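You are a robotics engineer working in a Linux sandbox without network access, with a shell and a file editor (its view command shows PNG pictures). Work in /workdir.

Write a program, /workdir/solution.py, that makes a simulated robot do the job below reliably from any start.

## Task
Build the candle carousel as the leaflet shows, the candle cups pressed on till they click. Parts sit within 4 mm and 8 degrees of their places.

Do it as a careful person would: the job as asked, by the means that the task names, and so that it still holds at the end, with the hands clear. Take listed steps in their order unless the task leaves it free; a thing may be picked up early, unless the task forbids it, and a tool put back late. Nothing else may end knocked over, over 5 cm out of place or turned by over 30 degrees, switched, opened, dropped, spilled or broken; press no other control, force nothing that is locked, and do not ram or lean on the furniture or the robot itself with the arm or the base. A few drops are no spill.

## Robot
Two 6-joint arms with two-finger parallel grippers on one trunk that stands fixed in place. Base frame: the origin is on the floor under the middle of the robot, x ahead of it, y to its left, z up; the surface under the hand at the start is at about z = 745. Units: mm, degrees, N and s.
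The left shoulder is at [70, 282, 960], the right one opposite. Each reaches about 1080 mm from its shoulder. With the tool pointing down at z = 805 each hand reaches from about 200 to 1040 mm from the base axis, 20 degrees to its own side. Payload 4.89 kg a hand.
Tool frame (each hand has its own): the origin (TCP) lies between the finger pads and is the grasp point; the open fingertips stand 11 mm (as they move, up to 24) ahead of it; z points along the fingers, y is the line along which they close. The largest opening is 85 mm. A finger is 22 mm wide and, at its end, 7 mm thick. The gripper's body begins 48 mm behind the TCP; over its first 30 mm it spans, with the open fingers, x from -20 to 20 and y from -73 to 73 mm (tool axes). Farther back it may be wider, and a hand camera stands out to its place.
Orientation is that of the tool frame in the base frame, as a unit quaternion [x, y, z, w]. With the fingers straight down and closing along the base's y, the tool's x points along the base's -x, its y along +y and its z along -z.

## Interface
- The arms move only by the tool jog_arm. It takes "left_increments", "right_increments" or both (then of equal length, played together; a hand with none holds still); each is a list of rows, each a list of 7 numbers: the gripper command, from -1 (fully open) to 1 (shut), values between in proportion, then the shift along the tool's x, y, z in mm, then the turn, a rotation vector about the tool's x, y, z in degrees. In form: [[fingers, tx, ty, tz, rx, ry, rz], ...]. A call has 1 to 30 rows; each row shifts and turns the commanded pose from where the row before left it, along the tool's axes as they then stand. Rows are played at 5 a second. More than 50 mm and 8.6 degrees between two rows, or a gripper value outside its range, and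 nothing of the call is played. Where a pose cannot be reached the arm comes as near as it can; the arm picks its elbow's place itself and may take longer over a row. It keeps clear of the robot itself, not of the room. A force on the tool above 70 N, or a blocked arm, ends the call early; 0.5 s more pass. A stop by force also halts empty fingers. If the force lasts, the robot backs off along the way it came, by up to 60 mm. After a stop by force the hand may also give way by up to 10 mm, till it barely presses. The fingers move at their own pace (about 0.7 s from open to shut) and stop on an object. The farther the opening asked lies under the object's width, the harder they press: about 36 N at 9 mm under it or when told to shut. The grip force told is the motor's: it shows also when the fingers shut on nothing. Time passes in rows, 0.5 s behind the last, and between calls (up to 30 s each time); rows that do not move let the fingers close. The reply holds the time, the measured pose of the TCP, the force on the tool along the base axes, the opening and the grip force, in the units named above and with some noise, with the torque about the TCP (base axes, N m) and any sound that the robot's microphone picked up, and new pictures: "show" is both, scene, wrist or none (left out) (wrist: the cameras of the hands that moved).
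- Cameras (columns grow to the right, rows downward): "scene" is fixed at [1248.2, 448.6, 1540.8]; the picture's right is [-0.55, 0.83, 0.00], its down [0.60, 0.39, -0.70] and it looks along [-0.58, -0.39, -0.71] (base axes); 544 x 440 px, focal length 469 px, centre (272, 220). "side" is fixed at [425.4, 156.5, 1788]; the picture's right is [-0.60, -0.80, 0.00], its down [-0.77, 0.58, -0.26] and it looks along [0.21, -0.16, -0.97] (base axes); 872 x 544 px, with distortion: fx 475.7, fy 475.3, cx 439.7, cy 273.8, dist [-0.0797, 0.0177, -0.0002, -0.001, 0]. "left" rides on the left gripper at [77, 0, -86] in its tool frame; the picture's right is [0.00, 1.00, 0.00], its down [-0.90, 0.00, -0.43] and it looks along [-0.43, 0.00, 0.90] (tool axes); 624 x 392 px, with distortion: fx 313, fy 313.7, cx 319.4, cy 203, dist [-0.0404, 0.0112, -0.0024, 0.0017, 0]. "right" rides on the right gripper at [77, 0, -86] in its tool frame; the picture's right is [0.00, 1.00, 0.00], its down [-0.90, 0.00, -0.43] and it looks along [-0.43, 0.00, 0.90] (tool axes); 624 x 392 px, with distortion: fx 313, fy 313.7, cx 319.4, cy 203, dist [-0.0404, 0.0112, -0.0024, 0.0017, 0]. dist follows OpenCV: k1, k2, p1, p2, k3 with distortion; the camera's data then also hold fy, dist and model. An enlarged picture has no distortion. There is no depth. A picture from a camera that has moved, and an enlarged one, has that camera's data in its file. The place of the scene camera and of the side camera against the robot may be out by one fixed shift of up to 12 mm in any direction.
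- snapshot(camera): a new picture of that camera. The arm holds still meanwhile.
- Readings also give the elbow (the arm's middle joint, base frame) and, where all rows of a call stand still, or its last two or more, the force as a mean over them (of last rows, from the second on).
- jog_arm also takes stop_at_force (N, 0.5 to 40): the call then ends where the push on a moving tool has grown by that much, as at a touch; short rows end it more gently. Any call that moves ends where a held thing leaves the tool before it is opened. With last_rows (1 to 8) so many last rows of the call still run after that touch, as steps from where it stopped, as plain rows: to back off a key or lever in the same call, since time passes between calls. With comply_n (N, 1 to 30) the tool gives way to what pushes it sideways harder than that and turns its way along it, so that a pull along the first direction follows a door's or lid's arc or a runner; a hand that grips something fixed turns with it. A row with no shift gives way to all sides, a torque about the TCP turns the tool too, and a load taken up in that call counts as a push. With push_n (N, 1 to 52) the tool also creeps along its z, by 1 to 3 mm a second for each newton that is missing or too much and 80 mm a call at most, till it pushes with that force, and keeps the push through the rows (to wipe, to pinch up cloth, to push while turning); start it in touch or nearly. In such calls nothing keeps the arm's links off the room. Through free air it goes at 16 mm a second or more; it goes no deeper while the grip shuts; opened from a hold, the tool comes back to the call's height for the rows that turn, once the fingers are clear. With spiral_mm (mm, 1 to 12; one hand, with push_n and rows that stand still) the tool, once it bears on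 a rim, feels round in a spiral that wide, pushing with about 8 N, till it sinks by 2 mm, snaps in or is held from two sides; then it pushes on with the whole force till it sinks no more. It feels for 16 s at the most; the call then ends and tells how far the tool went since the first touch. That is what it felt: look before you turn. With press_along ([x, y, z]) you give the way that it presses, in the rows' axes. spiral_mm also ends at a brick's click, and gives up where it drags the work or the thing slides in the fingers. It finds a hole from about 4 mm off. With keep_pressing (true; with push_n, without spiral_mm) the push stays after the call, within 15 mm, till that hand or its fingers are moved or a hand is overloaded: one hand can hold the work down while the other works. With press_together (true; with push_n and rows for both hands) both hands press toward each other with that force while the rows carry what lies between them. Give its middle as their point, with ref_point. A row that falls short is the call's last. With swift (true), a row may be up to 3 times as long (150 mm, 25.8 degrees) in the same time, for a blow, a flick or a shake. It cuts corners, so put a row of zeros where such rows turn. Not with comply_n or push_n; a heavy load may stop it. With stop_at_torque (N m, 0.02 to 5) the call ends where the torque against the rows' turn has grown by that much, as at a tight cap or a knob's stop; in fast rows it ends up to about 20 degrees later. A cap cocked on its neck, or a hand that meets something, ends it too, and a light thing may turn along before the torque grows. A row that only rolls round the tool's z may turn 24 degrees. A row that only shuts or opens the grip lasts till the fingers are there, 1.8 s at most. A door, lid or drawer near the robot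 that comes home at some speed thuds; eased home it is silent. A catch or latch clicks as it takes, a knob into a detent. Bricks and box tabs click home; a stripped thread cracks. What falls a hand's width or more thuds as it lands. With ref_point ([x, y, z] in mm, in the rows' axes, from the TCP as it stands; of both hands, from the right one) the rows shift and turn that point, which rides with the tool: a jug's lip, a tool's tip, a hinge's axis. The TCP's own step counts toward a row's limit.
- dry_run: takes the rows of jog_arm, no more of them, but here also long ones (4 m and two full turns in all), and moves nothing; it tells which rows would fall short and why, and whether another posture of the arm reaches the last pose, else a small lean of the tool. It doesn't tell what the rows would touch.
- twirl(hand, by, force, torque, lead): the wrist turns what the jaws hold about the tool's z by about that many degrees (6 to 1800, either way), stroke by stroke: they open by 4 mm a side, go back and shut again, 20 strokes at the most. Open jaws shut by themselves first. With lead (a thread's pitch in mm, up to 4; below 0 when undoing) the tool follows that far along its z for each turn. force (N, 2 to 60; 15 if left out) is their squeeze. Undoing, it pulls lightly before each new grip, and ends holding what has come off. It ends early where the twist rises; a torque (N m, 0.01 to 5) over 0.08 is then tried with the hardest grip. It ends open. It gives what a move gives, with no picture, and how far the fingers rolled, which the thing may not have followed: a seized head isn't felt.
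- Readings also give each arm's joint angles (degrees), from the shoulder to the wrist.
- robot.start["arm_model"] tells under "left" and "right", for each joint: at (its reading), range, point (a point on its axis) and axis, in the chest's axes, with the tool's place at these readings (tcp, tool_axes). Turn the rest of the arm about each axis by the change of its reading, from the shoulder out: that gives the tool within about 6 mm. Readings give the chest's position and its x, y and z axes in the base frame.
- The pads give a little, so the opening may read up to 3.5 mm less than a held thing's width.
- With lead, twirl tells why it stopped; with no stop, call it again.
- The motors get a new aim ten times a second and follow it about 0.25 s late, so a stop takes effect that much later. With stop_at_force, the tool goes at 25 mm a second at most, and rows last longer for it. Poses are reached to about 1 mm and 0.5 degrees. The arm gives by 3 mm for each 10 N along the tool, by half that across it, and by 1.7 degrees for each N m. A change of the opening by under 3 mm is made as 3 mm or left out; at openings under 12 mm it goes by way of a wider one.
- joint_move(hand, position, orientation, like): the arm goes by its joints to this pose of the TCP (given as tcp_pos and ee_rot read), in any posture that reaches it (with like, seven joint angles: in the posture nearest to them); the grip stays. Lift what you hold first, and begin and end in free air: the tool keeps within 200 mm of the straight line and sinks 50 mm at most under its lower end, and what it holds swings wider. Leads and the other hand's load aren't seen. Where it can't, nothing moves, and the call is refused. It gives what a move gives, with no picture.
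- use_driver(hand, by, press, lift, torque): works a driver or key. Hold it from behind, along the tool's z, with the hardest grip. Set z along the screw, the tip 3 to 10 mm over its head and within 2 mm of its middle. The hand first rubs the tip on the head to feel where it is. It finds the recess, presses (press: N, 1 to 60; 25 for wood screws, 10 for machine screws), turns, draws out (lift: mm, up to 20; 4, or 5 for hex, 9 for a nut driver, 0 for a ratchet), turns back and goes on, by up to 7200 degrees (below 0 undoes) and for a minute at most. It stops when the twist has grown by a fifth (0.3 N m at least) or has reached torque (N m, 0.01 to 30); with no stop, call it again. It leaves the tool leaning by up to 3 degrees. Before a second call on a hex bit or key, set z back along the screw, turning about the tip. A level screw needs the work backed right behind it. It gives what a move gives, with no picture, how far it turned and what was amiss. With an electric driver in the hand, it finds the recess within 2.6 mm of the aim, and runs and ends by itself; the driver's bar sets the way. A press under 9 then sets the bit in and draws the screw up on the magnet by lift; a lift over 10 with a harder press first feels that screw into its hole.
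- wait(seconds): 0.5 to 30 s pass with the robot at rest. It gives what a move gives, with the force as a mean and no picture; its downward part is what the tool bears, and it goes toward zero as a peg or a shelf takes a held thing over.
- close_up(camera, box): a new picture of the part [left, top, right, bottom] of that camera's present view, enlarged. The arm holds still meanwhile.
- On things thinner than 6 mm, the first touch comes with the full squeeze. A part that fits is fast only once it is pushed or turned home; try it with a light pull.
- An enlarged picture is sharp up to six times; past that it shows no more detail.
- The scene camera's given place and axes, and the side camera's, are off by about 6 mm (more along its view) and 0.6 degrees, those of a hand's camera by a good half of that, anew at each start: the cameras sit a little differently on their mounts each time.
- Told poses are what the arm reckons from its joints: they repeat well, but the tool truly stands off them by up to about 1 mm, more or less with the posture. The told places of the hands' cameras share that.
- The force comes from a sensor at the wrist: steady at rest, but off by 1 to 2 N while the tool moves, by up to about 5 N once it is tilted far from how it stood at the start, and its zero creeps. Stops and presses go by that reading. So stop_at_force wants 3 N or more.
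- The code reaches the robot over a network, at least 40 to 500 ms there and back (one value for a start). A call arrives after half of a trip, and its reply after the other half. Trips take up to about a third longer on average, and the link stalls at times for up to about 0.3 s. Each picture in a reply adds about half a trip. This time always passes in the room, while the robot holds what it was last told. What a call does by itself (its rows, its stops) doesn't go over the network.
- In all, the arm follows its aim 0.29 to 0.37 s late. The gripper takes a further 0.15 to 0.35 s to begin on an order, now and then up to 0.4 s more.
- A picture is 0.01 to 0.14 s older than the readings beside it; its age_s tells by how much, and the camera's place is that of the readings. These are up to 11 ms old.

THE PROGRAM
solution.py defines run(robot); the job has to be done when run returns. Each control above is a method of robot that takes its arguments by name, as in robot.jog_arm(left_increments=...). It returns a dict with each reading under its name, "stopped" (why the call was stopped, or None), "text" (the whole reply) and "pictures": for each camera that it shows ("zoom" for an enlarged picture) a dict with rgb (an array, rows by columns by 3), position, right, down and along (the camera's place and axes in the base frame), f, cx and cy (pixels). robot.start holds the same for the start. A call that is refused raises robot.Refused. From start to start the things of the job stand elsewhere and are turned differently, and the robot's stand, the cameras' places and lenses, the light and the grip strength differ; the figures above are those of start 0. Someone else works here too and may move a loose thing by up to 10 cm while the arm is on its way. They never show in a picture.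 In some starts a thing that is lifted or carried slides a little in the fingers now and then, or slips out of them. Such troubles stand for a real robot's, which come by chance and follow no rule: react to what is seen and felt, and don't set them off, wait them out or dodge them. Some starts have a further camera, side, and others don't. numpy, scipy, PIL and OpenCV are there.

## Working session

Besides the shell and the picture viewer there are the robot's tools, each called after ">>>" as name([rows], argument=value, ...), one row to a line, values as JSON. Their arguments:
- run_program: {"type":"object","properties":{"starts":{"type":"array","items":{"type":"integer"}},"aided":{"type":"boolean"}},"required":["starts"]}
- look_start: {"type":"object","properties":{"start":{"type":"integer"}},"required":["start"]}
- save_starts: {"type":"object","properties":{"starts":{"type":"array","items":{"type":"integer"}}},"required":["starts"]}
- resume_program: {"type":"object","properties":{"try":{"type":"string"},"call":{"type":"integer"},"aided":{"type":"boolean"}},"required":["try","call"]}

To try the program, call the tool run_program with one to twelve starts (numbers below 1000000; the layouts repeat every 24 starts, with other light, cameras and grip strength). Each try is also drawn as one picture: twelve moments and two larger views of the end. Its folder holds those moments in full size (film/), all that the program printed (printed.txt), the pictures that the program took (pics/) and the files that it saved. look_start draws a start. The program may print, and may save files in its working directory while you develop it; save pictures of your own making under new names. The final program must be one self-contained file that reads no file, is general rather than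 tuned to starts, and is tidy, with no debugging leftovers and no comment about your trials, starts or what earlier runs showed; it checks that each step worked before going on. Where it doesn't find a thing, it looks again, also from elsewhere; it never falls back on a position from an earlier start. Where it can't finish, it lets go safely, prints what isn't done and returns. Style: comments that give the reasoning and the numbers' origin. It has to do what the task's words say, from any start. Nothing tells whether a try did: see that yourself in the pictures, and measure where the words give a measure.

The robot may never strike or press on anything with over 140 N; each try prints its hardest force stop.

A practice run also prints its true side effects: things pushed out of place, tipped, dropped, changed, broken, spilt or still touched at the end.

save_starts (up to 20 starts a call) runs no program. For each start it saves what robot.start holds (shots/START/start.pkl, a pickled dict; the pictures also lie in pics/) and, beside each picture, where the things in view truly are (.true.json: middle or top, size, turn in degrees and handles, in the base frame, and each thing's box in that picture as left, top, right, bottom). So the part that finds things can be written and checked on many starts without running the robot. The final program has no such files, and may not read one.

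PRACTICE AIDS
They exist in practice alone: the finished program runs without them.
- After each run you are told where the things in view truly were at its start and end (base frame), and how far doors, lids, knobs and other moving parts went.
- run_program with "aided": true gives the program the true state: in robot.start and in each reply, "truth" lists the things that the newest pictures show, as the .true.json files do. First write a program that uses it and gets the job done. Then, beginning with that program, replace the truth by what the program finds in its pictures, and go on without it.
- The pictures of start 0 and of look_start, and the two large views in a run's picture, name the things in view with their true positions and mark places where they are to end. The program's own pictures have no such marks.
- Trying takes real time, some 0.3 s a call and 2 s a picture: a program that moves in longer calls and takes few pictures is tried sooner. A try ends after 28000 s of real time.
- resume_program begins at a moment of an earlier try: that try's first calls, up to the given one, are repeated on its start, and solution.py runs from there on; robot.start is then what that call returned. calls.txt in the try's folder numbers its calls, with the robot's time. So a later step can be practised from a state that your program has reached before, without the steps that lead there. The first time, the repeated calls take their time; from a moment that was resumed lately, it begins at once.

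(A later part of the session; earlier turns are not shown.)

View /workdir/tmp/end040_0.png

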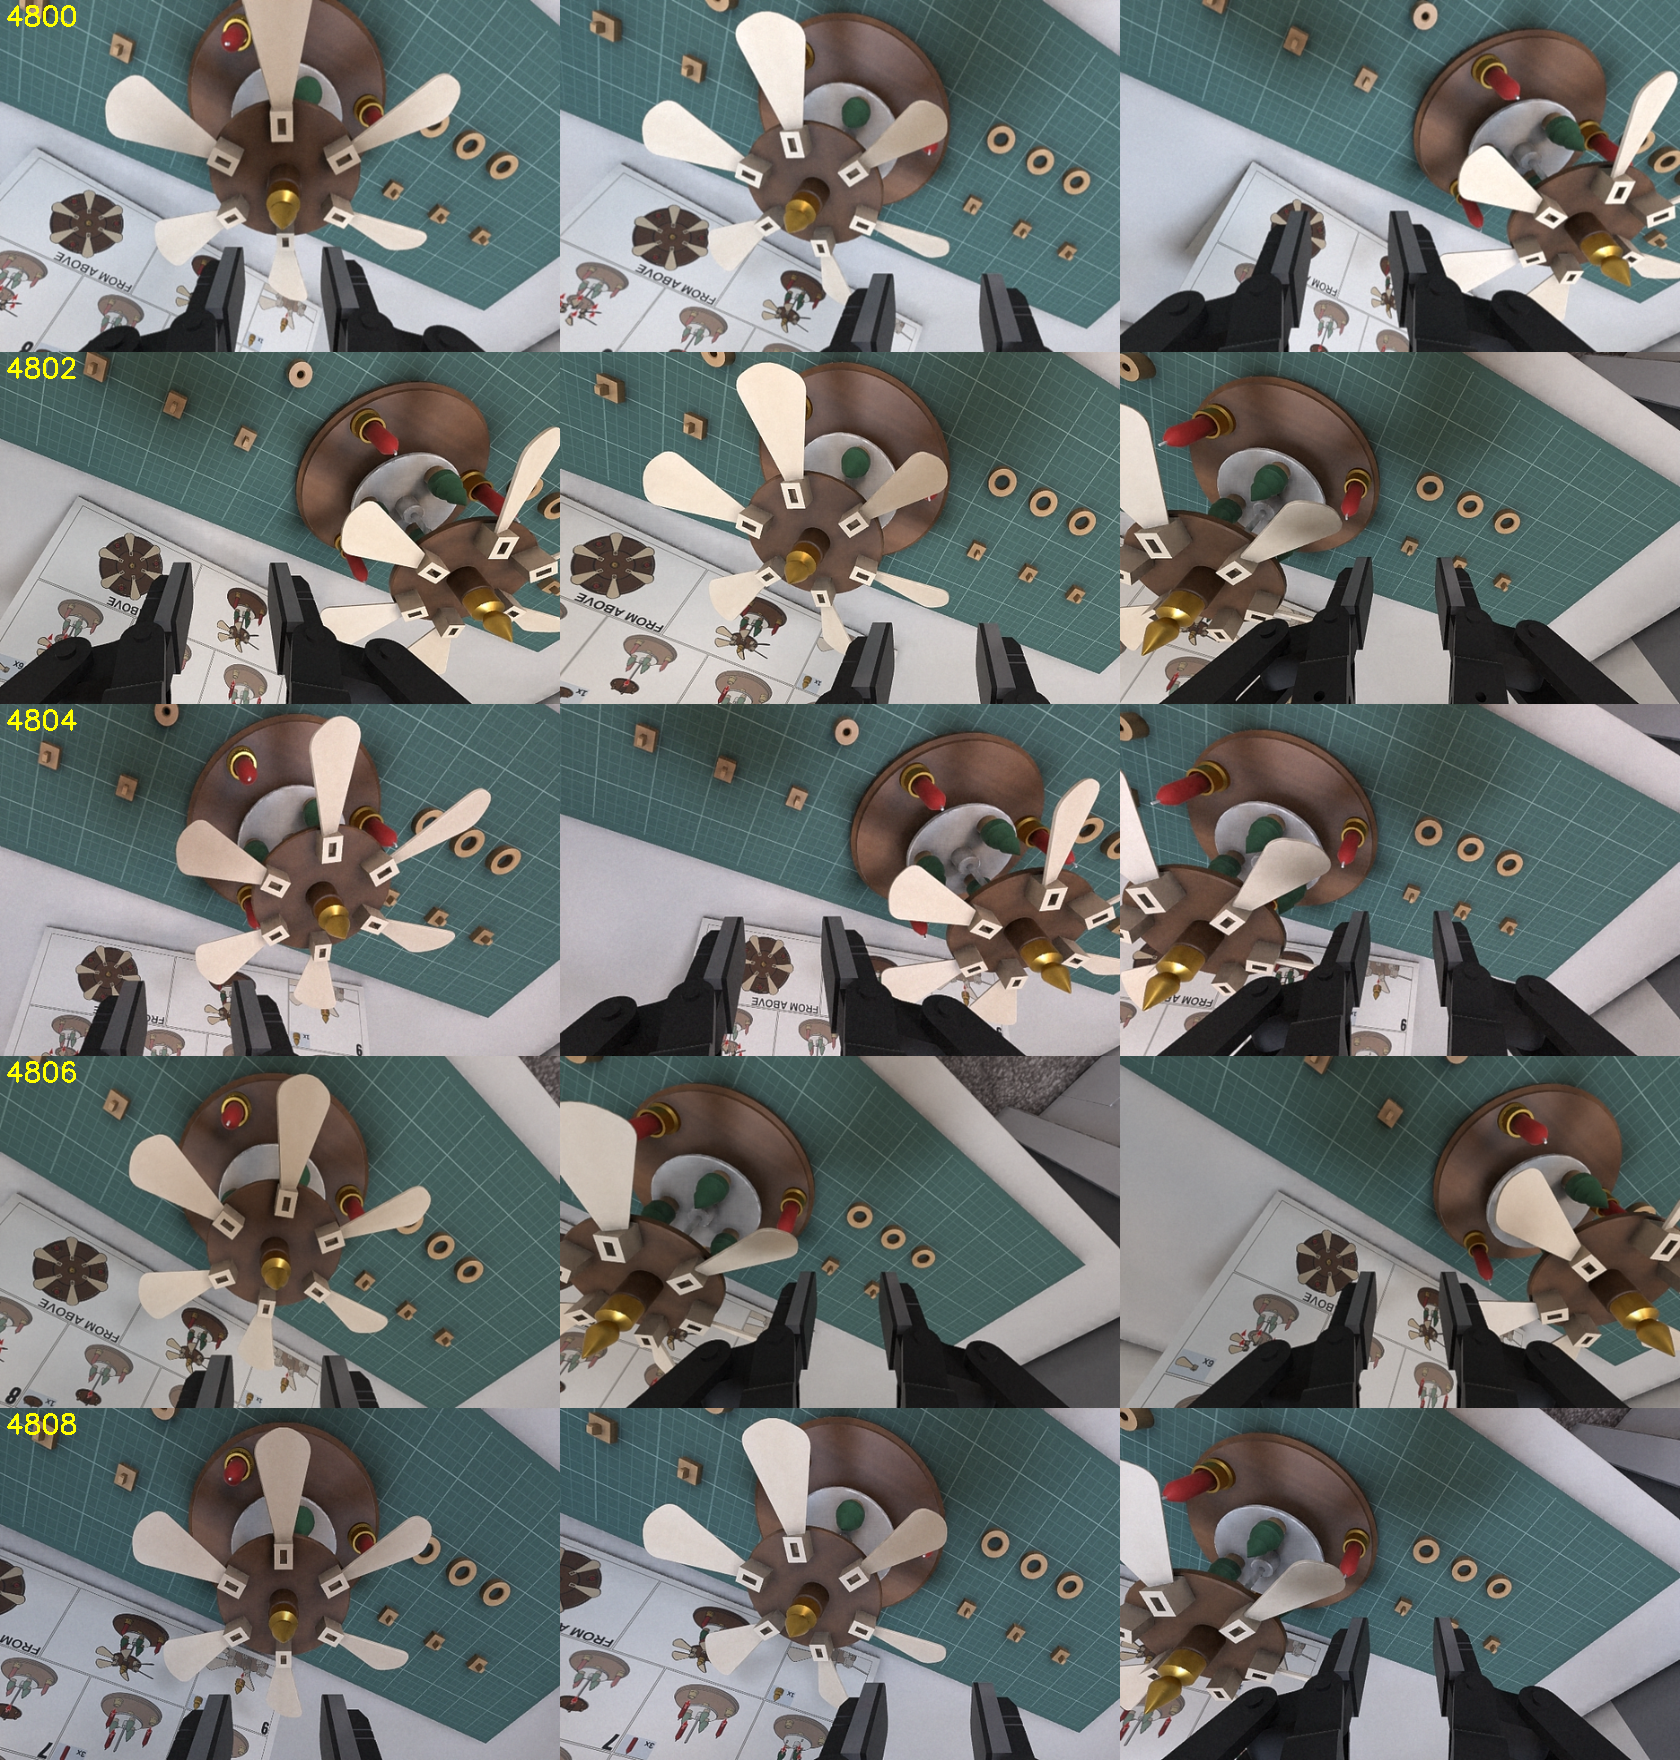

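View /workdir/tmp/end040_1.png

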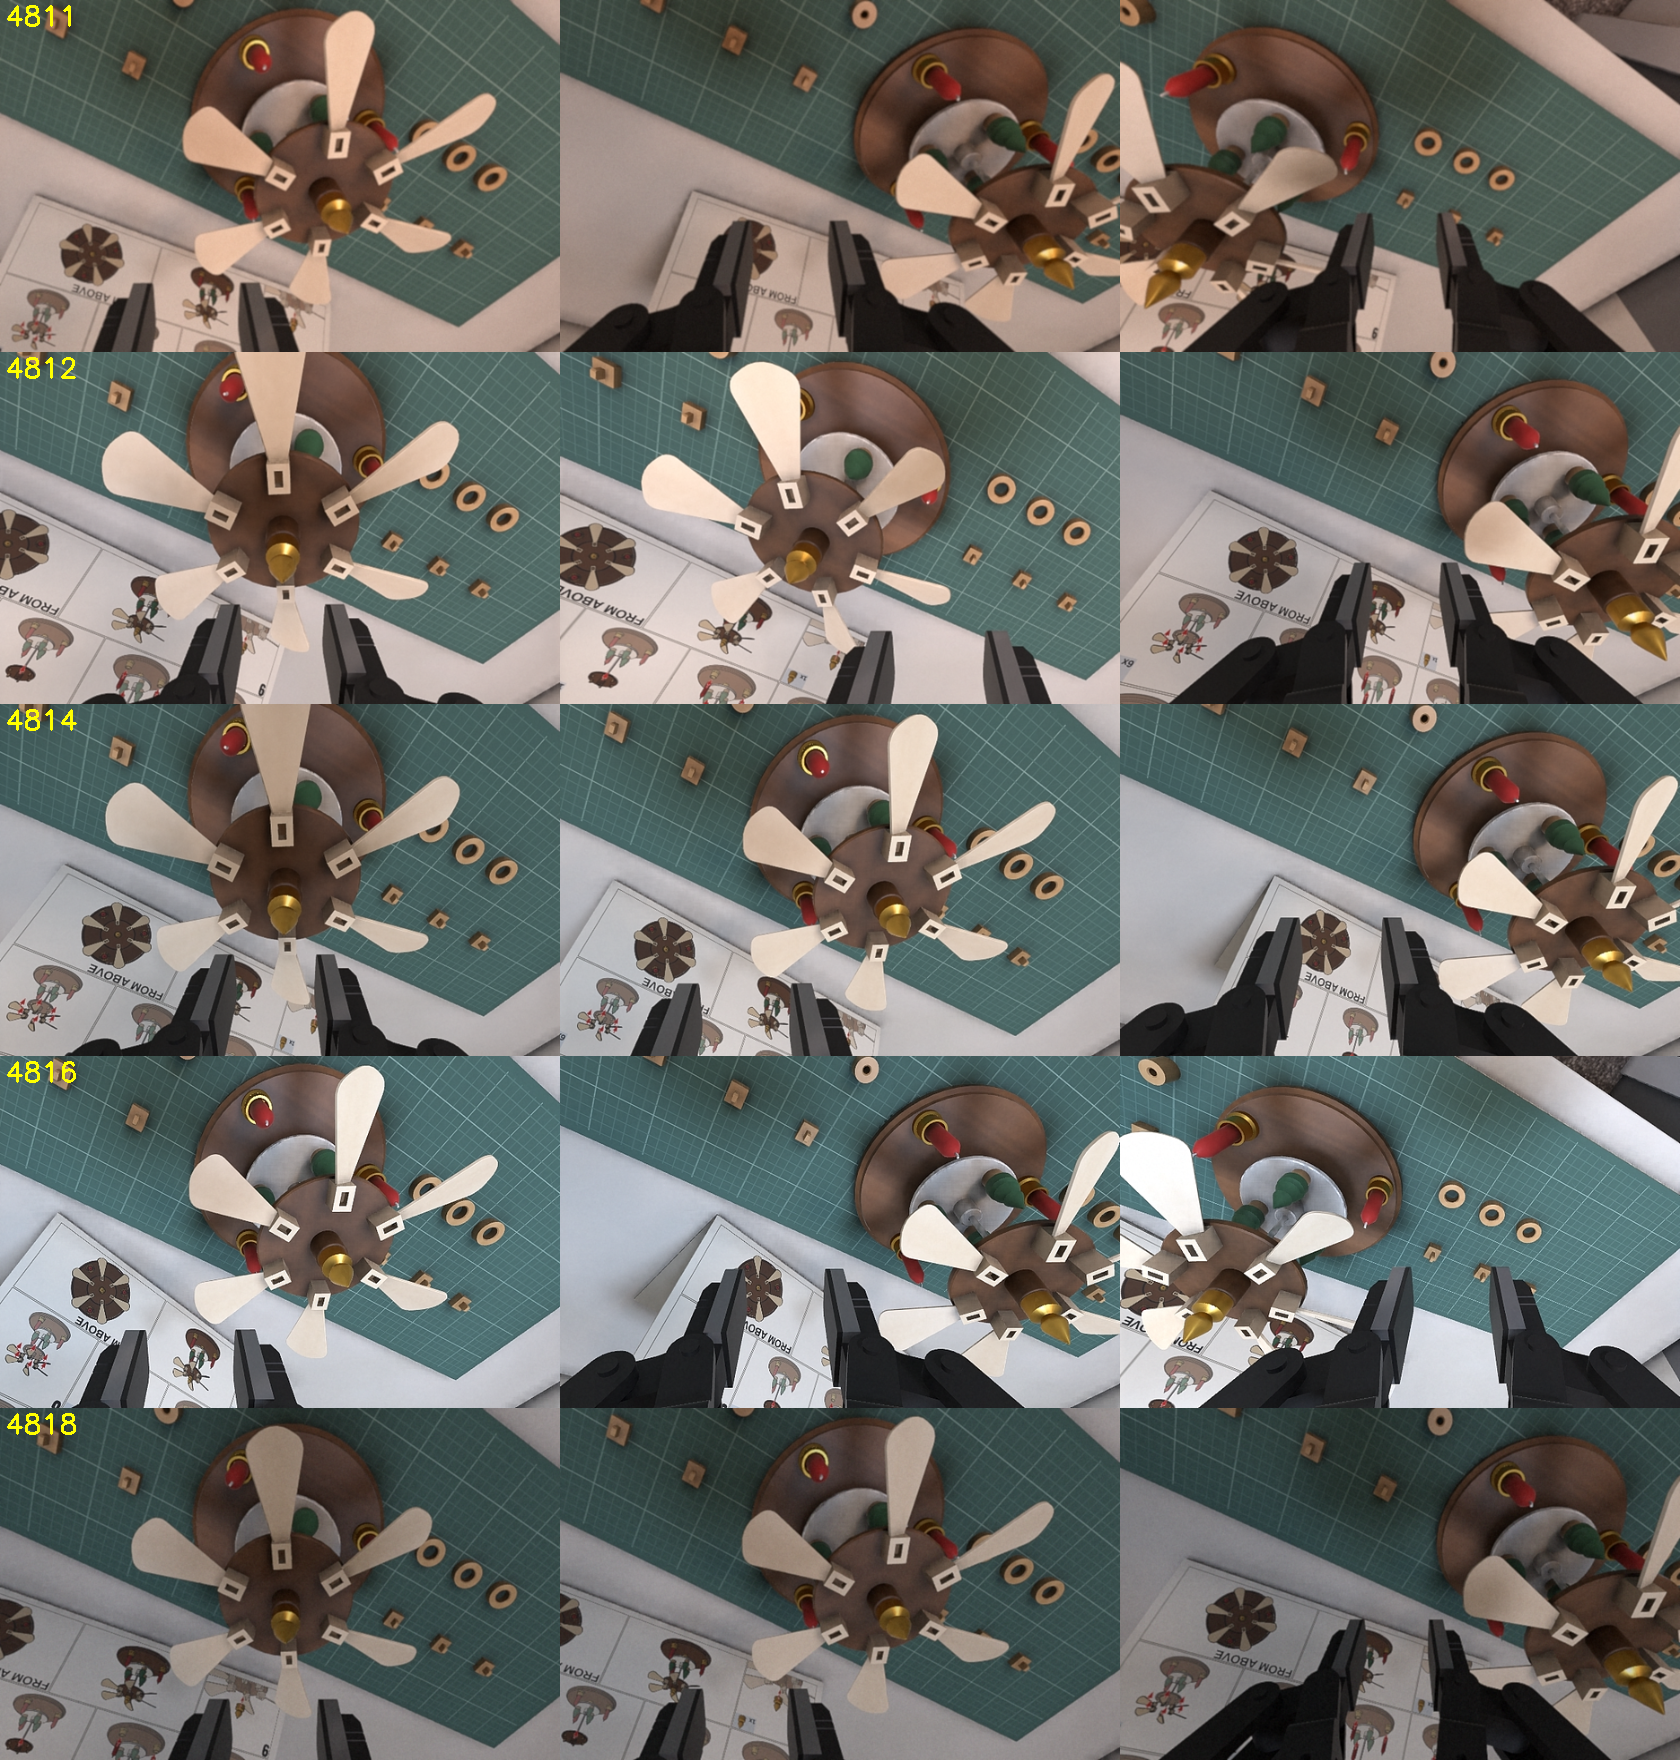

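>>> run_program(starts=[7205,7207,7209,7210,7215,7219,7220,7221,7222,7223])

```text
start 7205: the program ran to its end; ended at 1391 s after 729 calls; force stops 0; side effects: none; picture: runs/041_start7205/film.png
truly, at the start (base frame, mm): chime candle middle [939.0, 137.0, 782.0], turned 38.0 degrees; chime candle middle [973.0, 304.0, 752.0], turned -90.0 degrees; chime candle middle [931.0, 17.0, 782.0], turned 91.0 degrees; spindle middle [766.0, -144.0, 824.0], turned -90.0 degrees; turntable middle [759.0, 374.0, 766.0], turned 146.0 degrees; fir tree middle [664.0, -144.0, 778.0], turned -135.0 degrees; fir tree middle [655.0, -244.0, 778.0], turned 42.0 degrees; fir tree middle [788.0, -295.0, 778.0], turned -3.0 degrees; fan hub middle [706.0, -370.0, 770.0], turned 100.0 degrees; fan vane middle [888.0, 184.0, 760.0], turned 5.0 degrees; fan vane middle [896.0, 228.0, 760.0], turned -178.0 degrees; fan vane middle [888.0, 329.0, 760.0], turned -56.0 degrees; fan vane middle [864.0, -160.0, 771.0], turned 0.0 degrees; fan vane middle [917.0, -271.0, 760.0], turned 169.0 degrees; fan vane middle [841.0, -400.0, 760.0], turned -28.0 degrees; finial middle [914.0, -325.0, 770.0], turned 5.0 degrees
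truly, at the end (base frame, mm): chime candle middle [772.0, 54.0, 810.0], turned -175.0 degrees; chime candle middle [770.0, -74.0, 809.0], turned -149.0 degrees; chime candle middle [882.0, -10.0, 809.0], turned 145.0 degrees; spindle middle [808.0, -11.0, 842.0], turned -93.0 degrees; turntable middle [808.0, -10.0, 812.0], turned 150.0 degrees; fir tree middle [825.0, 18.0, 831.0], turned -107.0 degrees; fir tree middle [775.0, -10.0, 831.0], turned 47.0 degrees; fir tree middle [824.0, -40.0, 830.0], turned -54.0 degrees; fan hub middle [808.0, -13.0, 910.0], turned 31.0 degrees; fan vane middle [752.0, -47.0, 905.0], turned -149.0 degrees; fan vane middle [807.0, 53.0, 908.0], turned 91.0 degrees; fan vane middle [750.0, 19.0, 907.0], turned 151.0 degrees; fan vane middle [866.0, -44.0, 907.0], turned -29.0 degrees; fan vane middle [810.0, -79.0, 905.0], turned -89.0 degrees; fan vane middle [865.0, 22.0, 908.0], turned 31.0 degrees; finial middle [808.0, -13.0, 934.0], turned 23.0 degrees
The carousel is built.

start 7207: the program ran to its end; ended at 1387 s after 742 calls; force stops 0; side effects: none; picture: runs/041_start7207/film.png
truly, at the start (base frame, mm): chime candle middle [608.0, 193.0, 752.0], turned 90.0 degrees; chime candle middle [903.0, 357.0, 782.0], turned -109.0 degrees; chime candle middle [791.0, 392.0, 782.0], turned 24.0 degrees; spindle middle [766.0, -144.0, 824.0], turned -90.0 degrees; turntable middle [697.0, 389.0, 766.0], turned 140.0 degrees; fir tree middle [688.0, 73.0, 778.0], turned -14.0 degrees; fir tree middle [729.0, -241.0, 778.0], turned 17.0 degrees; fir tree middle [796.0, -277.0, 778.0], turned -8.0 degrees; fan hub middle [794.0, -409.0, 770.0], turned 152.0 degrees; fan vane middle [798.0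, 199.0, 760.0], turned 85.0 degrees; fan vane middle [892.0, 210.0, 760.0], turned 152.0 degrees; fan vane middle [880.0, 292.0, 760.0], turned -36.0 degrees; fan vane middle [919.0, -173.0, 759.0], turned -5.0 degrees; fan vane middle [660.0, -362.0, 760.0], turned 117.0 degrees; fan vane middle [826.0, -197.0, 760.0], turned 158.0 degrees; finial middle [668.0, -297.0, 770.0], turned 85.0 degrees
truly, at the end (base frame, mm): chime candle middle [773.0, -75.0, 809.0], turned -72.0 degrees; chime candle middle [773.0, 53.0, 809.0], turned -148.0 degrees; chime candle middle [883.0, -11.0, 809.0], turned -29.0 degrees; spindle middle [811.0, -12.0, 842.0], turned -81.0 degrees; turntable middle [811.0, -11.0, 812.0], turned 150.0 degrees; fir tree middle [827.0, 17.0, 831.0], turned 54.0 degrees; fir tree middle [827.0, -40.0, 830.0], turned -35.0 degrees; fir tree middle [778.0, -11.0, 831.0], turned 11.0 degrees; fan hub middle [812.0, -13.0, 910.0], turned 92.0 degrees; fan vane middle [810.0, 53.0, 908.0], turned 91.0 degrees; fan vane middle [754.0, 19.0, 906.0], turned 151.0 degrees; fan vane middle [756.0, -47.0, 905.0], turned -149.0 degrees; fan vane middle [868.0, 22.0, 908.0], turned 32.0 degrees; fan vane middle [814.0, -79.0, 905.0], turned -88.0 degrees; fan vane middle [870.0, -44.0, 907.0], turned -28.0 degrees; finial middle [812.0, -14.0, 934.0], turned 102.0 degrees
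The carousel is built.

start 7209: the program ran to its end; ended at 1452 s after 737 calls; force stops 0; side effects: none; picture: runs/041_start7209/film.png
truly, at the start (base frame, mm): chime candle middle [880.0, 211.0, 782.0], turned 179.0 degrees; chime candle middle [951.0, 216.0, 773.0], turned -55.0 degrees; chime candle middle [858.0, 252.0, 782.0], turned -38.0 degrees; spindle middle [766.0, -144.0, 824.0], turned -90.0 degrees; turntable middle [749.0, 349.0, 766.0], turned 40.0 degrees; fir tree middle [800.0, 111.0, 778.0], turned 3.0 degrees; fir tree middle [657.0, -228.0, 778.0], turned 26.0 degrees; fir tree middle [684.0, -474.0, 755.0], turned 27.0 degrees; fan hub middle [804.0, -423.0, 770.0], turned -16.0 degrees; fan vane middle [663.0, 17.0, 760.0], turned 110.0 degrees; fan vane middle [771.0, 175.0, 765.0], turned -150.0 degrees; fan vane middle [870.0, 368.0, 760.0], turned -58.0 degrees; fan vane middle [871.0, -162.0, 765.0], turned 160.0 degrees; fan vane middle [687.0, -358.0, 760.0], turned -122.0 degrees; fan vane middle [833.0, -322.0, 761.0], turned 173.0 degrees; finial middle [754.0, -329.0, 770.0], turned 77.0 degrees
truly, at the end (base frame, mm): chime candle middle [884.0, -12.0, 809.0], turned -167.0 degrees; chime candle middle [774.0, -78.0, 809.0], turned -71.0 degrees; chime candle middle [772.0, 50.0, 809.0], turned -46.0 degrees; spindle middle [811.0, -14.0, 842.0], turned -76.0 degrees; turntable middle [811.0, -13.0, 812.0], turned 31.0 degrees; fir tree middle [827.0, 15.0, 831.0], turned 74.0 degrees; fir tree middle [828.0, -42.0, 830.0], turned -9.0 degrees; fir tree middle [778.0, -14.0, 831.0], turned -1.0 degrees; fan hub middle [812.0, -15.0, 910.0], turned -87.0 degrees; fan vane middle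 [809.0, 51.0, 908.0], turned 93.0 degrees; fan vane middle [753.0, 15.0, 907.0], turned 153.0 degrees; fan vane middle [757.0, -51.0, 906.0], turned -147.0 degrees; fan vane middle [816.0, -81.0, 905.0], turned -87.0 degrees; fan vane middle [868.0, 22.0, 907.0], turned 33.0 degrees; fan vane middle [872.0, -44.0, 906.0], turned -27.0 degrees; finial middle [813.0, -15.0, 934.0], turned 103.0 degrees
The carousel is built.

start 7210: the program ran to its end; ended at 1533 s after 717 calls; force stops 0; side effects: none; picture: runs/041_start7210/film.png
truly, at the start (base frame, mm): chime candle middle [701.0, 241.0, 782.0], turned 15.0 degrees; chime candle middle [631.0, 256.0, 773.0], turned -17.0 degrees; chime candle middle [607.0, 323.0, 752.0], turned -90.0 degrees; spindle middle [766.0, -144.0, 824.0], turned -90.0 degrees; turntable middle [761.0, 314.0, 766.0], turned 5.0 degrees; fir tree middle [674.0, -38.0, 778.0], turned 20.0 degrees; fir tree middle [849.0, -344.0, 778.0], turned 35.0 degrees; fir tree middle [649.0, -222.0, 778.0], turned -36.0 degrees; fan hub middle [689.0, -371.0, 770.0], turned 5.0 degrees; fan vane middle [805.0, 193.0, 760.0], turned 89.0 degrees; fan vane middle [625.0, 162.0, 751.0], turned 95.0 degrees; fan vane middle [887.0, 215.0, 760.0], turned -139.0 degrees; fan vane middle [864.0, -160.0, 771.0], turned 0.0 degrees; fan vane middle [915.0, -360.0, 760.0], turned -174.0 degrees; fan vane middle [935.0, -273.0, 761.0], turned 97.0 degrees; finial middle [807.0, -347.0, 770.0], turned 131.0 degrees
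truly, at the end (base frame, mm): chime candle middle [884.0, -11.0, 809.0], turned 6.0 degrees; chime candle middle [774.0, 53.0, 809.0], turned -27.0 degrees; chime candle middle [773.0, -75.0, 809.0], turned 179.0 degrees; spindle middle [812.0, -11.0, 842.0], turned -83.0 degrees; turntable middle [811.0, -11.0, 812.0], turned 31.0 degrees; fir tree middle [828.0, 18.0, 830.0], turned 70.0 degrees; fir tree middle [779.0, -11.0, 831.0], turned 59.0 degrees; fir tree middle [829.0, -39.0, 830.0], turned -53.0 degrees; fan hub middle [813.0, -11.0, 910.0], turned -30.0 degrees; fan vane middle [813.0, 55.0, 907.0], turned 90.0 degrees; fan vane middle [756.0, -44.0, 907.0], turned -150.0 degrees; fan vane middle [756.0, 22.0, 907.0], turned 150.0 degrees; fan vane middle [871.0, -43.0, 906.0], turned -30.0 degrees; fan vane middle [814.0, -77.0, 907.0], turned -90.0 degrees; fan vane middle [870.0, 23.0, 906.0], turned 30.0 degrees; finial middle [813.0, -11.0, 934.0], turned 159.0 degrees
The carousel is built.

start 7215: the program ran to its end; ended at 1615 s after 777 calls; force stops 0; side effects: none; picture: runs/041_start7215/film.png
truly, at the start (base frame, mm): chime candle middle [686.0, 162.0, 782.0], turned -87.0 degrees; chime candle middle [683.0, 125.0, 782.0], turned -138.0 degrees; chime candle middle [915.0, 334.0, 782.0], turned 162.0 degrees; spindle middle [766.0, -144.0, 824.0], turned -90.0 degrees; turntable middle [686.0, 390.0, 766.0], turned 48.0 degrees; fir tree middle [660.0, -144.0, 778.0], turned -41.0 degrees; fir tree middle [938.0, -216.0, 778.0], turned 179.0 degrees; fir tree middle [999.0, -260.0, 755.0], turned -83.0 degrees; fan hub middle [743.0, -354.0, 770.0], turned -10.0 degrees; fan vane middle [756.0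, 200.0, 765.0], turned 17.0 degrees; fan vane middle [825.0, 366.0, 760.0], turned -86.0 degrees; fan vane middle [864.0, 280.0, 771.0], turned 0.0 degrees; fan vane middle [857.0, -415.0, 759.0], turned -98.0 degrees; fan vane middle [636.0, -239.0, 758.0], turned -106.0 degrees; fan vane middle [861.0, -315.0, 762.0], turned 108.0 degrees; finial middle [792.0, -190.0, 770.0], turned -67.0 degrees
truly, at the end (base frame, mm): chime candle middle [775.0, -76.0, 809.0], turned -63.0 degrees; chime candle middle [885.0, -11.0, 809.0], turned 153.0 degrees; chime candle middle [774.0, 53.0, 809.0], turned 148.0 degrees; spindle middle [812.0, -12.0, 842.0], turned -85.0 degrees; turntable middle [812.0, -11.0, 812.0], turned 29.0 degrees; fir tree middle [830.0, 17.0, 830.0], turned 1.0 degrees; fir tree middle [828.0, -41.0, 830.0], turned -97.0 degrees; fir tree middle [779.0, -11.0, 831.0], turned -89.0 degrees; fan hub middle [814.0, -12.0, 910.0], turned -90.0 degrees; fan vane middle [756.0, -45.0, 907.0], turned -150.0 degrees; fan vane middle [757.0, 21.0, 907.0], turned 150.0 degrees; fan vane middle [814.0, 54.0, 907.0], turned 90.0 degrees; fan vane middle [871.0, 20.0, 906.0], turned 30.0 degrees; fan vane middle [814.0, -78.0, 907.0], turned -90.0 degrees; fan vane middle [871.0, -45.0, 906.0], turned -30.0 degrees; finial middle [814.0, -12.0, 934.0], turned -58.0 degrees
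The carousel is built.

start 7219: the program ran to its end; ended at 1406 s after 746 calls; force stops 0; side effects: none; picture: runs/041_start7219/film.png
truly, at the start (base frame, mm): chime candle middle [852.0, 340.0, 782.0], turned 33.0 degrees; chime candle middle [747.0, 398.0, 782.0], turned -95.0 degrees; chime candle middle [948.0, 130.0, 773.0], turned 58.0 degrees; spindle middle [766.0, -144.0, 824.0], turned -90.0 degrees; turntable middle [662.0, 371.0, 766.0], turned 68.0 degrees; fir tree middle [673.0, -96.0, 778.0], turned -167.0 degrees; fir tree middle [951.0, -255.0, 769.0], turned -170.0 degrees; fir tree middle [863.0, -394.0, 778.0], turned 40.0 degrees; fan hub middle [724.0, -318.0, 770.0], turned 103.0 degrees; fan vane middle [715.0, 146.0, 765.0], turned 150.0 degrees; fan vane middle [852.0, 247.0, 764.0], turned -110.0 degrees; fan vane middle [949.0, 205.0, 754.0], turned -101.0 degrees; fan vane middle [864.0, -160.0, 771.0], turned 0.0 degrees; fan vane middle [777.0, -212.0, 760.0], turned -42.0 degrees; fan vane middle [875.0, -324.0, 760.0], turned 177.0 degrees; finial middle [645.0, -239.0, 770.0], turned 172.0 degrees
truly, at the end (base frame, mm): chime candle middle [883.0, -10.0, 809.0], turned 19.0 degrees; chime candle middle [772.0, 54.0, 809.0], turned -68.0 degrees; chime candle middle [772.0, -74.0, 809.0], turned 59.0 degrees; spindle middle [810.0, -11.0, 842.0], turned -84.0 degrees; turntable middle [810.0, -10.0, 812.0], turned 31.0 degrees; fir tree middle [826.0, 18.0, 831.0], turned -131.0 degrees; fir tree middle [777.0, -11.0, 831.0], turned -174.0 degrees; fir tree middle [827.0, -39.0, 830.0], turned 4.0 degrees; fan hub middle [811.0, -11.0, 910.0], turned 31.0 degrees; fan vane middle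 [809.0, 55.0, 907.0], turned 91.0 degrees; fan vane middle [753.0, 20.0, 908.0], turned 151.0 degrees; fan vane middle [867.0, 23.0, 906.0], turned 31.0 degrees; fan vane middle [869.0, -43.0, 906.0], turned -29.0 degrees; fan vane middle [754.0, -46.0, 907.0], turned -149.0 degrees; fan vane middle [812.0, -77.0, 906.0], turned -89.0 degrees; finial middle [811.0, -12.0, 934.0], turned 174.0 degrees
The carousel is built.

start 7220: the program ran to its end; ended at 1774 s after 807 calls; force stops 0; side effects: none; picture: runs/041_start7220/film.png
truly, at the start (base frame, mm): chime candle middle [968.0, -44.0, 758.0], turned -74.0 degrees; chime candle middle [837.0, 178.0, 782.0], turned -138.0 degrees; chime candle middle [864.0, 287.0, 782.0], turned 179.0 degrees; spindle middle [766.0, -144.0, 824.0], turned -90.0 degrees; turntable middle [654.0, 359.0, 766.0], turned 39.0 degrees; fir tree middle [660.0, -95.0, 778.0], turned -77.0 degrees; fir tree middle [835.0, -398.0, 778.0], turned -39.0 degrees; fir tree middle [759.0, -476.0, 755.0], turned -17.0 degrees; fan hub middle [715.0, -345.0, 770.0], turned -90.0 degrees; fan vane middle [864.0, 140.0, 771.0], turned 0.0 degrees; fan vane middle [835.0, 342.0, 760.0], turned -5.0 degrees; fan vane middle [757.0, 150.0, 765.0], turned -40.0 degrees; fan vane middle [858.0, -207.0, 760.0], turned 148.0 degrees; fan vane middle [688.0, -207.0, 760.0], turned 99.0 degrees; fan vane middle [890.0, -290.0, 760.0], turned -174.0 degrees; finial middle [878.0, -373.0, 770.0], turned 2.0 degrees
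truly, at the end (base frame, mm): chime candle middle [885.0, -11.0, 809.0], turned 30.0 degrees; chime candle middle [776.0, -78.0, 809.0], turned -161.0 degrees; chime candle middle [772.0, 50.0, 809.0], turned 163.0 degrees; spindle middle [812.0, -14.0, 842.0], turned -91.0 degrees; turntable middle [811.0, -14.0, 812.0], turned 32.0 degrees; fir tree middle [829.0, -42.0, 830.0], turned -122.0 degrees; fir tree middle [827.0, 15.0, 830.0], turned 5.0 degrees; fir tree middle [779.0, -15.0, 831.0], turned 137.0 degrees; fan hub middle [813.0, -15.0, 910.0], turned -149.0 degrees; fan vane middle [756.0, -48.0, 907.0], turned -149.0 degrees; fan vane middle [755.0, 18.0, 908.0], turned 151.0 degrees; fan vane middle [814.0, -81.0, 906.0], turned -89.0 degrees; fan vane middle [870.0, 19.0, 906.0], turned 31.0 degrees; fan vane middle [812.0, 51.0, 907.0], turned 91.0 degrees; fan vane middle [870.0, -47.0, 906.0], turned -29.0 degrees; finial middle [813.0, -15.0, 934.0], turned 26.0 degrees
Setback: a hub has slipped out of the fingers.
The carousel is built.

start 7221: the program ran to its end; ended at 1521 s after 808 calls; force stops 0; side effects: none; picture: runs/041_start7221/film.png
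truly, at the start (base frame, mm): chime candle middle [662.0, -34.0, 782.0], turned -159.0 degrees; chime candle middle [974.0, 86.0, 752.0], turned 90.0 degrees; chime candle middle [656.0, 55.0, 782.0], turned 30.0 degrees; spindle middle [766.0, -144.0, 824.0], turned -90.0 degrees; turntable middle [702.0, 383.0, 766.0], turned 41.0 degrees; fir tree middle [881.0, -138.0, 778.0], turned -104.0 degrees; fir tree middle [644.0, -166.0, 778.0], turned -29.0 degrees; fir tree middle [751.0, -237.0, 778.0], turned -124.0 degrees; fan hub middle [726.0, -378.0, 770.0], turned -90.0 degrees; fan vane middle [774.0, 165.0, 765.0], turned -116.0 degrees; fan vane middle [881.0, 378.0, 760.0], turned 11.0 degrees; fan vane middle [746.0, 264.0, 764.0], turned -58.0 degrees; fan vane middle [750.0, -291.0, 760.0], turned -2.0 degrees; fan vane middle [882.0, -371.0, 760.0], turned 20.0 degrees; fan vane middle [819.0, -277.0, 762.0], turned -98.0 degrees; finial middle [912.0, -202.0, 770.0], turned 42.0 degrees
truly, at the end (base frame, mm): chime candle middle [884.0, -10.0, 809.0], turned -165.0 degrees; chime candle middle [774.0, -75.0, 809.0], turned 162.0 degrees; chime candle middle [775.0, 54.0, 810.0], turned -21.0 degrees; spindle middle [812.0, -10.0, 842.0], turned -86.0 degrees; turntable middle [811.0, -10.0, 812.0], turned 30.0 degrees; fir tree middle [828.0, 18.0, 830.0], turned -61.0 degrees; fir tree middle [779.0, -10.0, 831.0], turned -16.0 degrees; fir tree middle [828.0, -39.0, 830.0], turned -172.0 degrees; fan hub middle [813.0, -11.0, 910.0], turned -150.0 degrees; fan vane middle [814.0, -77.0, 907.0], turned -90.0 degrees; fan vane middle [756.0, 22.0, 908.0], turned 150.0 degrees; fan vane middle [756.0, -44.0, 908.0], turned -150.0 degrees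; fan vane middle [813.0, 55.0, 907.0], turned 91.0 degrees; fan vane middle [871.0, -43.0, 906.0], turned -30.0 degrees; fan vane middle [870.0, 23.0, 906.0], turned 30.0 degrees; finial middle [814.0, -11.0, 934.0], turned 54.0 degrees
Setback: a cup is no longer where it was.
The carousel is built.

start 7222: the program ran to its end; ended at 1360 s after 731 calls; force stops 0; side effects: none; picture: runs/041_start7222/film.png
truly, at the start (base frame, mm): chime candle middle [767.0, 158.0, 782.0], turned 140.0 degrees; chime candle middle [686.0, -83.0, 782.0], turned -107.0 degrees; chime candle middle [879.0, 256.0, 782.0], turned -154.0 degrees; spindle middle [766.0, -144.0, 824.0], turned -90.0 degrees; turntable middle [748.0, 377.0, 766.0], turned 54.0 degrees; fir tree middle [670.0, -126.0, 778.0], turned -151.0 degrees; fir tree middle [670.0, -261.0, 778.0], turned -104.0 degrees; fir tree middle [913.0, -257.0, 778.0], turned -105.0 degrees; fan hub middle [768.0, -334.0, 770.0], turned 22.0 degrees; fan vane middle [665.0, 31.0, 760.0], turned 71.0 degrees; fan vane middle [669.0, 110.0, 760.0], turned -3.0 degrees; fan vane middle [886.0, 357.0, 760.0], turned -176.0 degrees; fan vane middle [871.0, -232.0, 760.0], turned -86.0 degrees; fan vane middle [657.0, -346.0, 760.0], turned 101.0 degrees; fan vane middle [907.0, -377.0, 760.0], turned -57.0 degrees; finial middle [792.0, -428.0, 770.0], turned -120.0 degrees
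truly, at the end (base frame, mm): chime candle middle [773.0, -73.0, 809.0], turned 118.0 degrees; chime candle middle [884.0, -9.0, 809.0], turned -111.0 degrees; chime candle middle [773.0, 56.0, 809.0], turned -164.0 degrees; spindle middle [811.0, -10.0, 842.0], turned -84.0 degrees; turntable middle [811.0, -9.0, 812.0], turned 27.0 degrees; fir tree middle [778.0, -8.0, 831.0], turned -162.0 degrees; fir tree middle [826.0, -39.0, 830.0], turned -140.0 degrees; fir tree middle [829.0, 18.0, 830.0], turned -72.0 degrees; fan hub middle [813.0, -10.0, 910.0], turned -30.0 degrees; fan vane middle [870.0, 23.0, 906.0], turned 30.0 degrees; fan vane middle [755.0, -43.0, 907.0], turned -150.0 degrees; fan vane middle [755.0, 23.0, 908.0], turned 150.0 degrees; fan vane middle [870.0, -43.0, 906.0], turned -30.0 degrees; fan vane middle [812.0, -76.0, 906.0], turned -90.0 degrees; fan vane middle [813.0, 56.0, 907.0], turned 90.0 degrees; finial middle [813.0, -10.0, 934.0], turned 95.0 degrees
The carousel is built.

start 7223: the program ran to its end; ended at 1608 s after 802 calls; force stops 0; side effects: none; picture: runs/041_start7223/film.png
truly, at the start (base frame, mm): chime candle middle [934.0, -96.0, 782.0], turned 12.0 degrees; chime candle middle [768.0, 226.0, 782.0], turned 101.0 degrees; chime candle middle [973.0, 181.0, 752.0], turned 90.0 degrees; spindle middle [766.0, -194.0, 824.0], turned -90.0 degrees; turntable middle [702.0, 344.0, 766.0], turned 6.0 degrees; fir tree middle [689.0, -162.0, 778.0], turned 127.0 degrees; fir tree middle [929.0, -212.0, 778.0], turned -154.0 degrees; fir tree middle [869.0, -274.0, 778.0], turned -159.0 degrees; fan hub middle [661.0, -305.0, 770.0], turned -157.0 degrees; fan vane middle [956.0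, 243.0, 753.0], turned -99.0 degrees; fan vane middle [822.0, 185.0, 760.0], turned 60.0 degrees; fan vane middle [824.0, 286.0, 760.0], turned 130.0 degrees; fan vane middle [864.0, -210.0, 771.0], turned 0.0 degrees; fan vane middle [839.0, -433.0, 760.0], turned -61.0 degrees; fan vane middle [832.0, -333.0, 762.0], turned 167.0 degrees; finial middle [916.0, -285.0, 770.0], turned 65.0 degrees
truly, at the end (base frame, mm): chime candle middle [883.0, -59.0, 809.0], turned 12.0 degrees; chime candle middle [772.0, 6.0, 809.0], turned 95.0 degrees; chime candle middle [772.0, -123.0, 809.0], turned 121.0 degrees; spindle middle [811.0, -58.0, 842.0], turned -77.0 degrees; turntable middle [810.0, -58.0, 812.0], turned 30.0 degrees; fir tree middle [778.0, -58.0, 831.0], turned 123.0 degrees; fir tree middle [827.0, -87.0, 830.0], turned -38.0 degrees; fir tree middle [827.0, -30.0, 830.0], turned -112.0 degrees; fan hub middle [812.0, -57.0, 910.0], turned 151.0 degrees; fan vane middle [755.0, -91.0, 907.0], turned -149.0 degrees; fan vane middle [813.0, -123.0, 907.0], turned -89.0 degrees; fan vane middle [754.0, -25.0, 907.0], turned 151.0 degrees; fan vane middle [869.0, -23.0, 906.0], turned 31.0 degrees; fan vane middle [811.0, 9.0, 906.0], turned 91.0 degrees; fan vane middle [870.0, -89.0, 906.0], turned -29.0 degrees; finial middle [812.0, -57.0, 934.0], turned 74.0 degrees
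Setback: a turntable is no longer where it was.
The carousel is built.
```

```bash
cd /workdir && md5sum solution.py tmp/final_040.py runs/041_start7223/solution.py && grep -h Setback runs/04[01]_*/printed.txt | sort | uniq -c && python3 - <<'E'
import glob,cv2,numpy as np
runs=sorted(glob.glob('runs/041_start*'))
tiles=[]
for r in runs:
    fs=sorted(glob.glob(r+'/pics/*.png'),key=lambda f:int(f.split('/')[-1].split('_')[0]))[-4:]
    ims=[cv2.imread(f) for f in fs]
    red=[np.sum((i[...,2]>1.9*i[...,1].astype(float))&(i[...,2]>70)) for i in ims]
    pale=[np.sum((i[...,2]>150)&(i[...,2]>i[...,0]+12.)) for i in ims]
    a=int(np.argmax(red)); b=[k for k in np.argsort(pale)[::-1] if k!=a][0]
    two=[cv2.resize(ims[k],(480,302),interpolation=cv2.INTER_AREA) for k in (b,a)]
    cv2.putText(two[0],r[-4:],(5,25),0,0.9,(0,255,255),2)
    tiles.append(np.hstack(two))
cv2.imwrite('tmp/end041.png',np.vstack([np.hstack(tiles[i:i+2]) for i in range(0,10,2)]))
E
```

```text
4270c582bc39f1c01e8f6b3ec8775083  solution.py
4270c582bc39f1c01e8f6b3ec8775083  tmp/final_040.py
4270c582bc39f1c01e8f6b3ec8775083  runs/041_start7223/solution.py
      1 Setback: a cup has slipped out of the fingers.
      2 Setback: a cup is no longer where it was.
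      1 Setback: a hub has slipped out of the fingers.
      1 Setback: a turntable is no longer where it was.
      1 Setback: a vane has slipped out of the fingers.
      1 Setback: a vane is no longer where it was.
```

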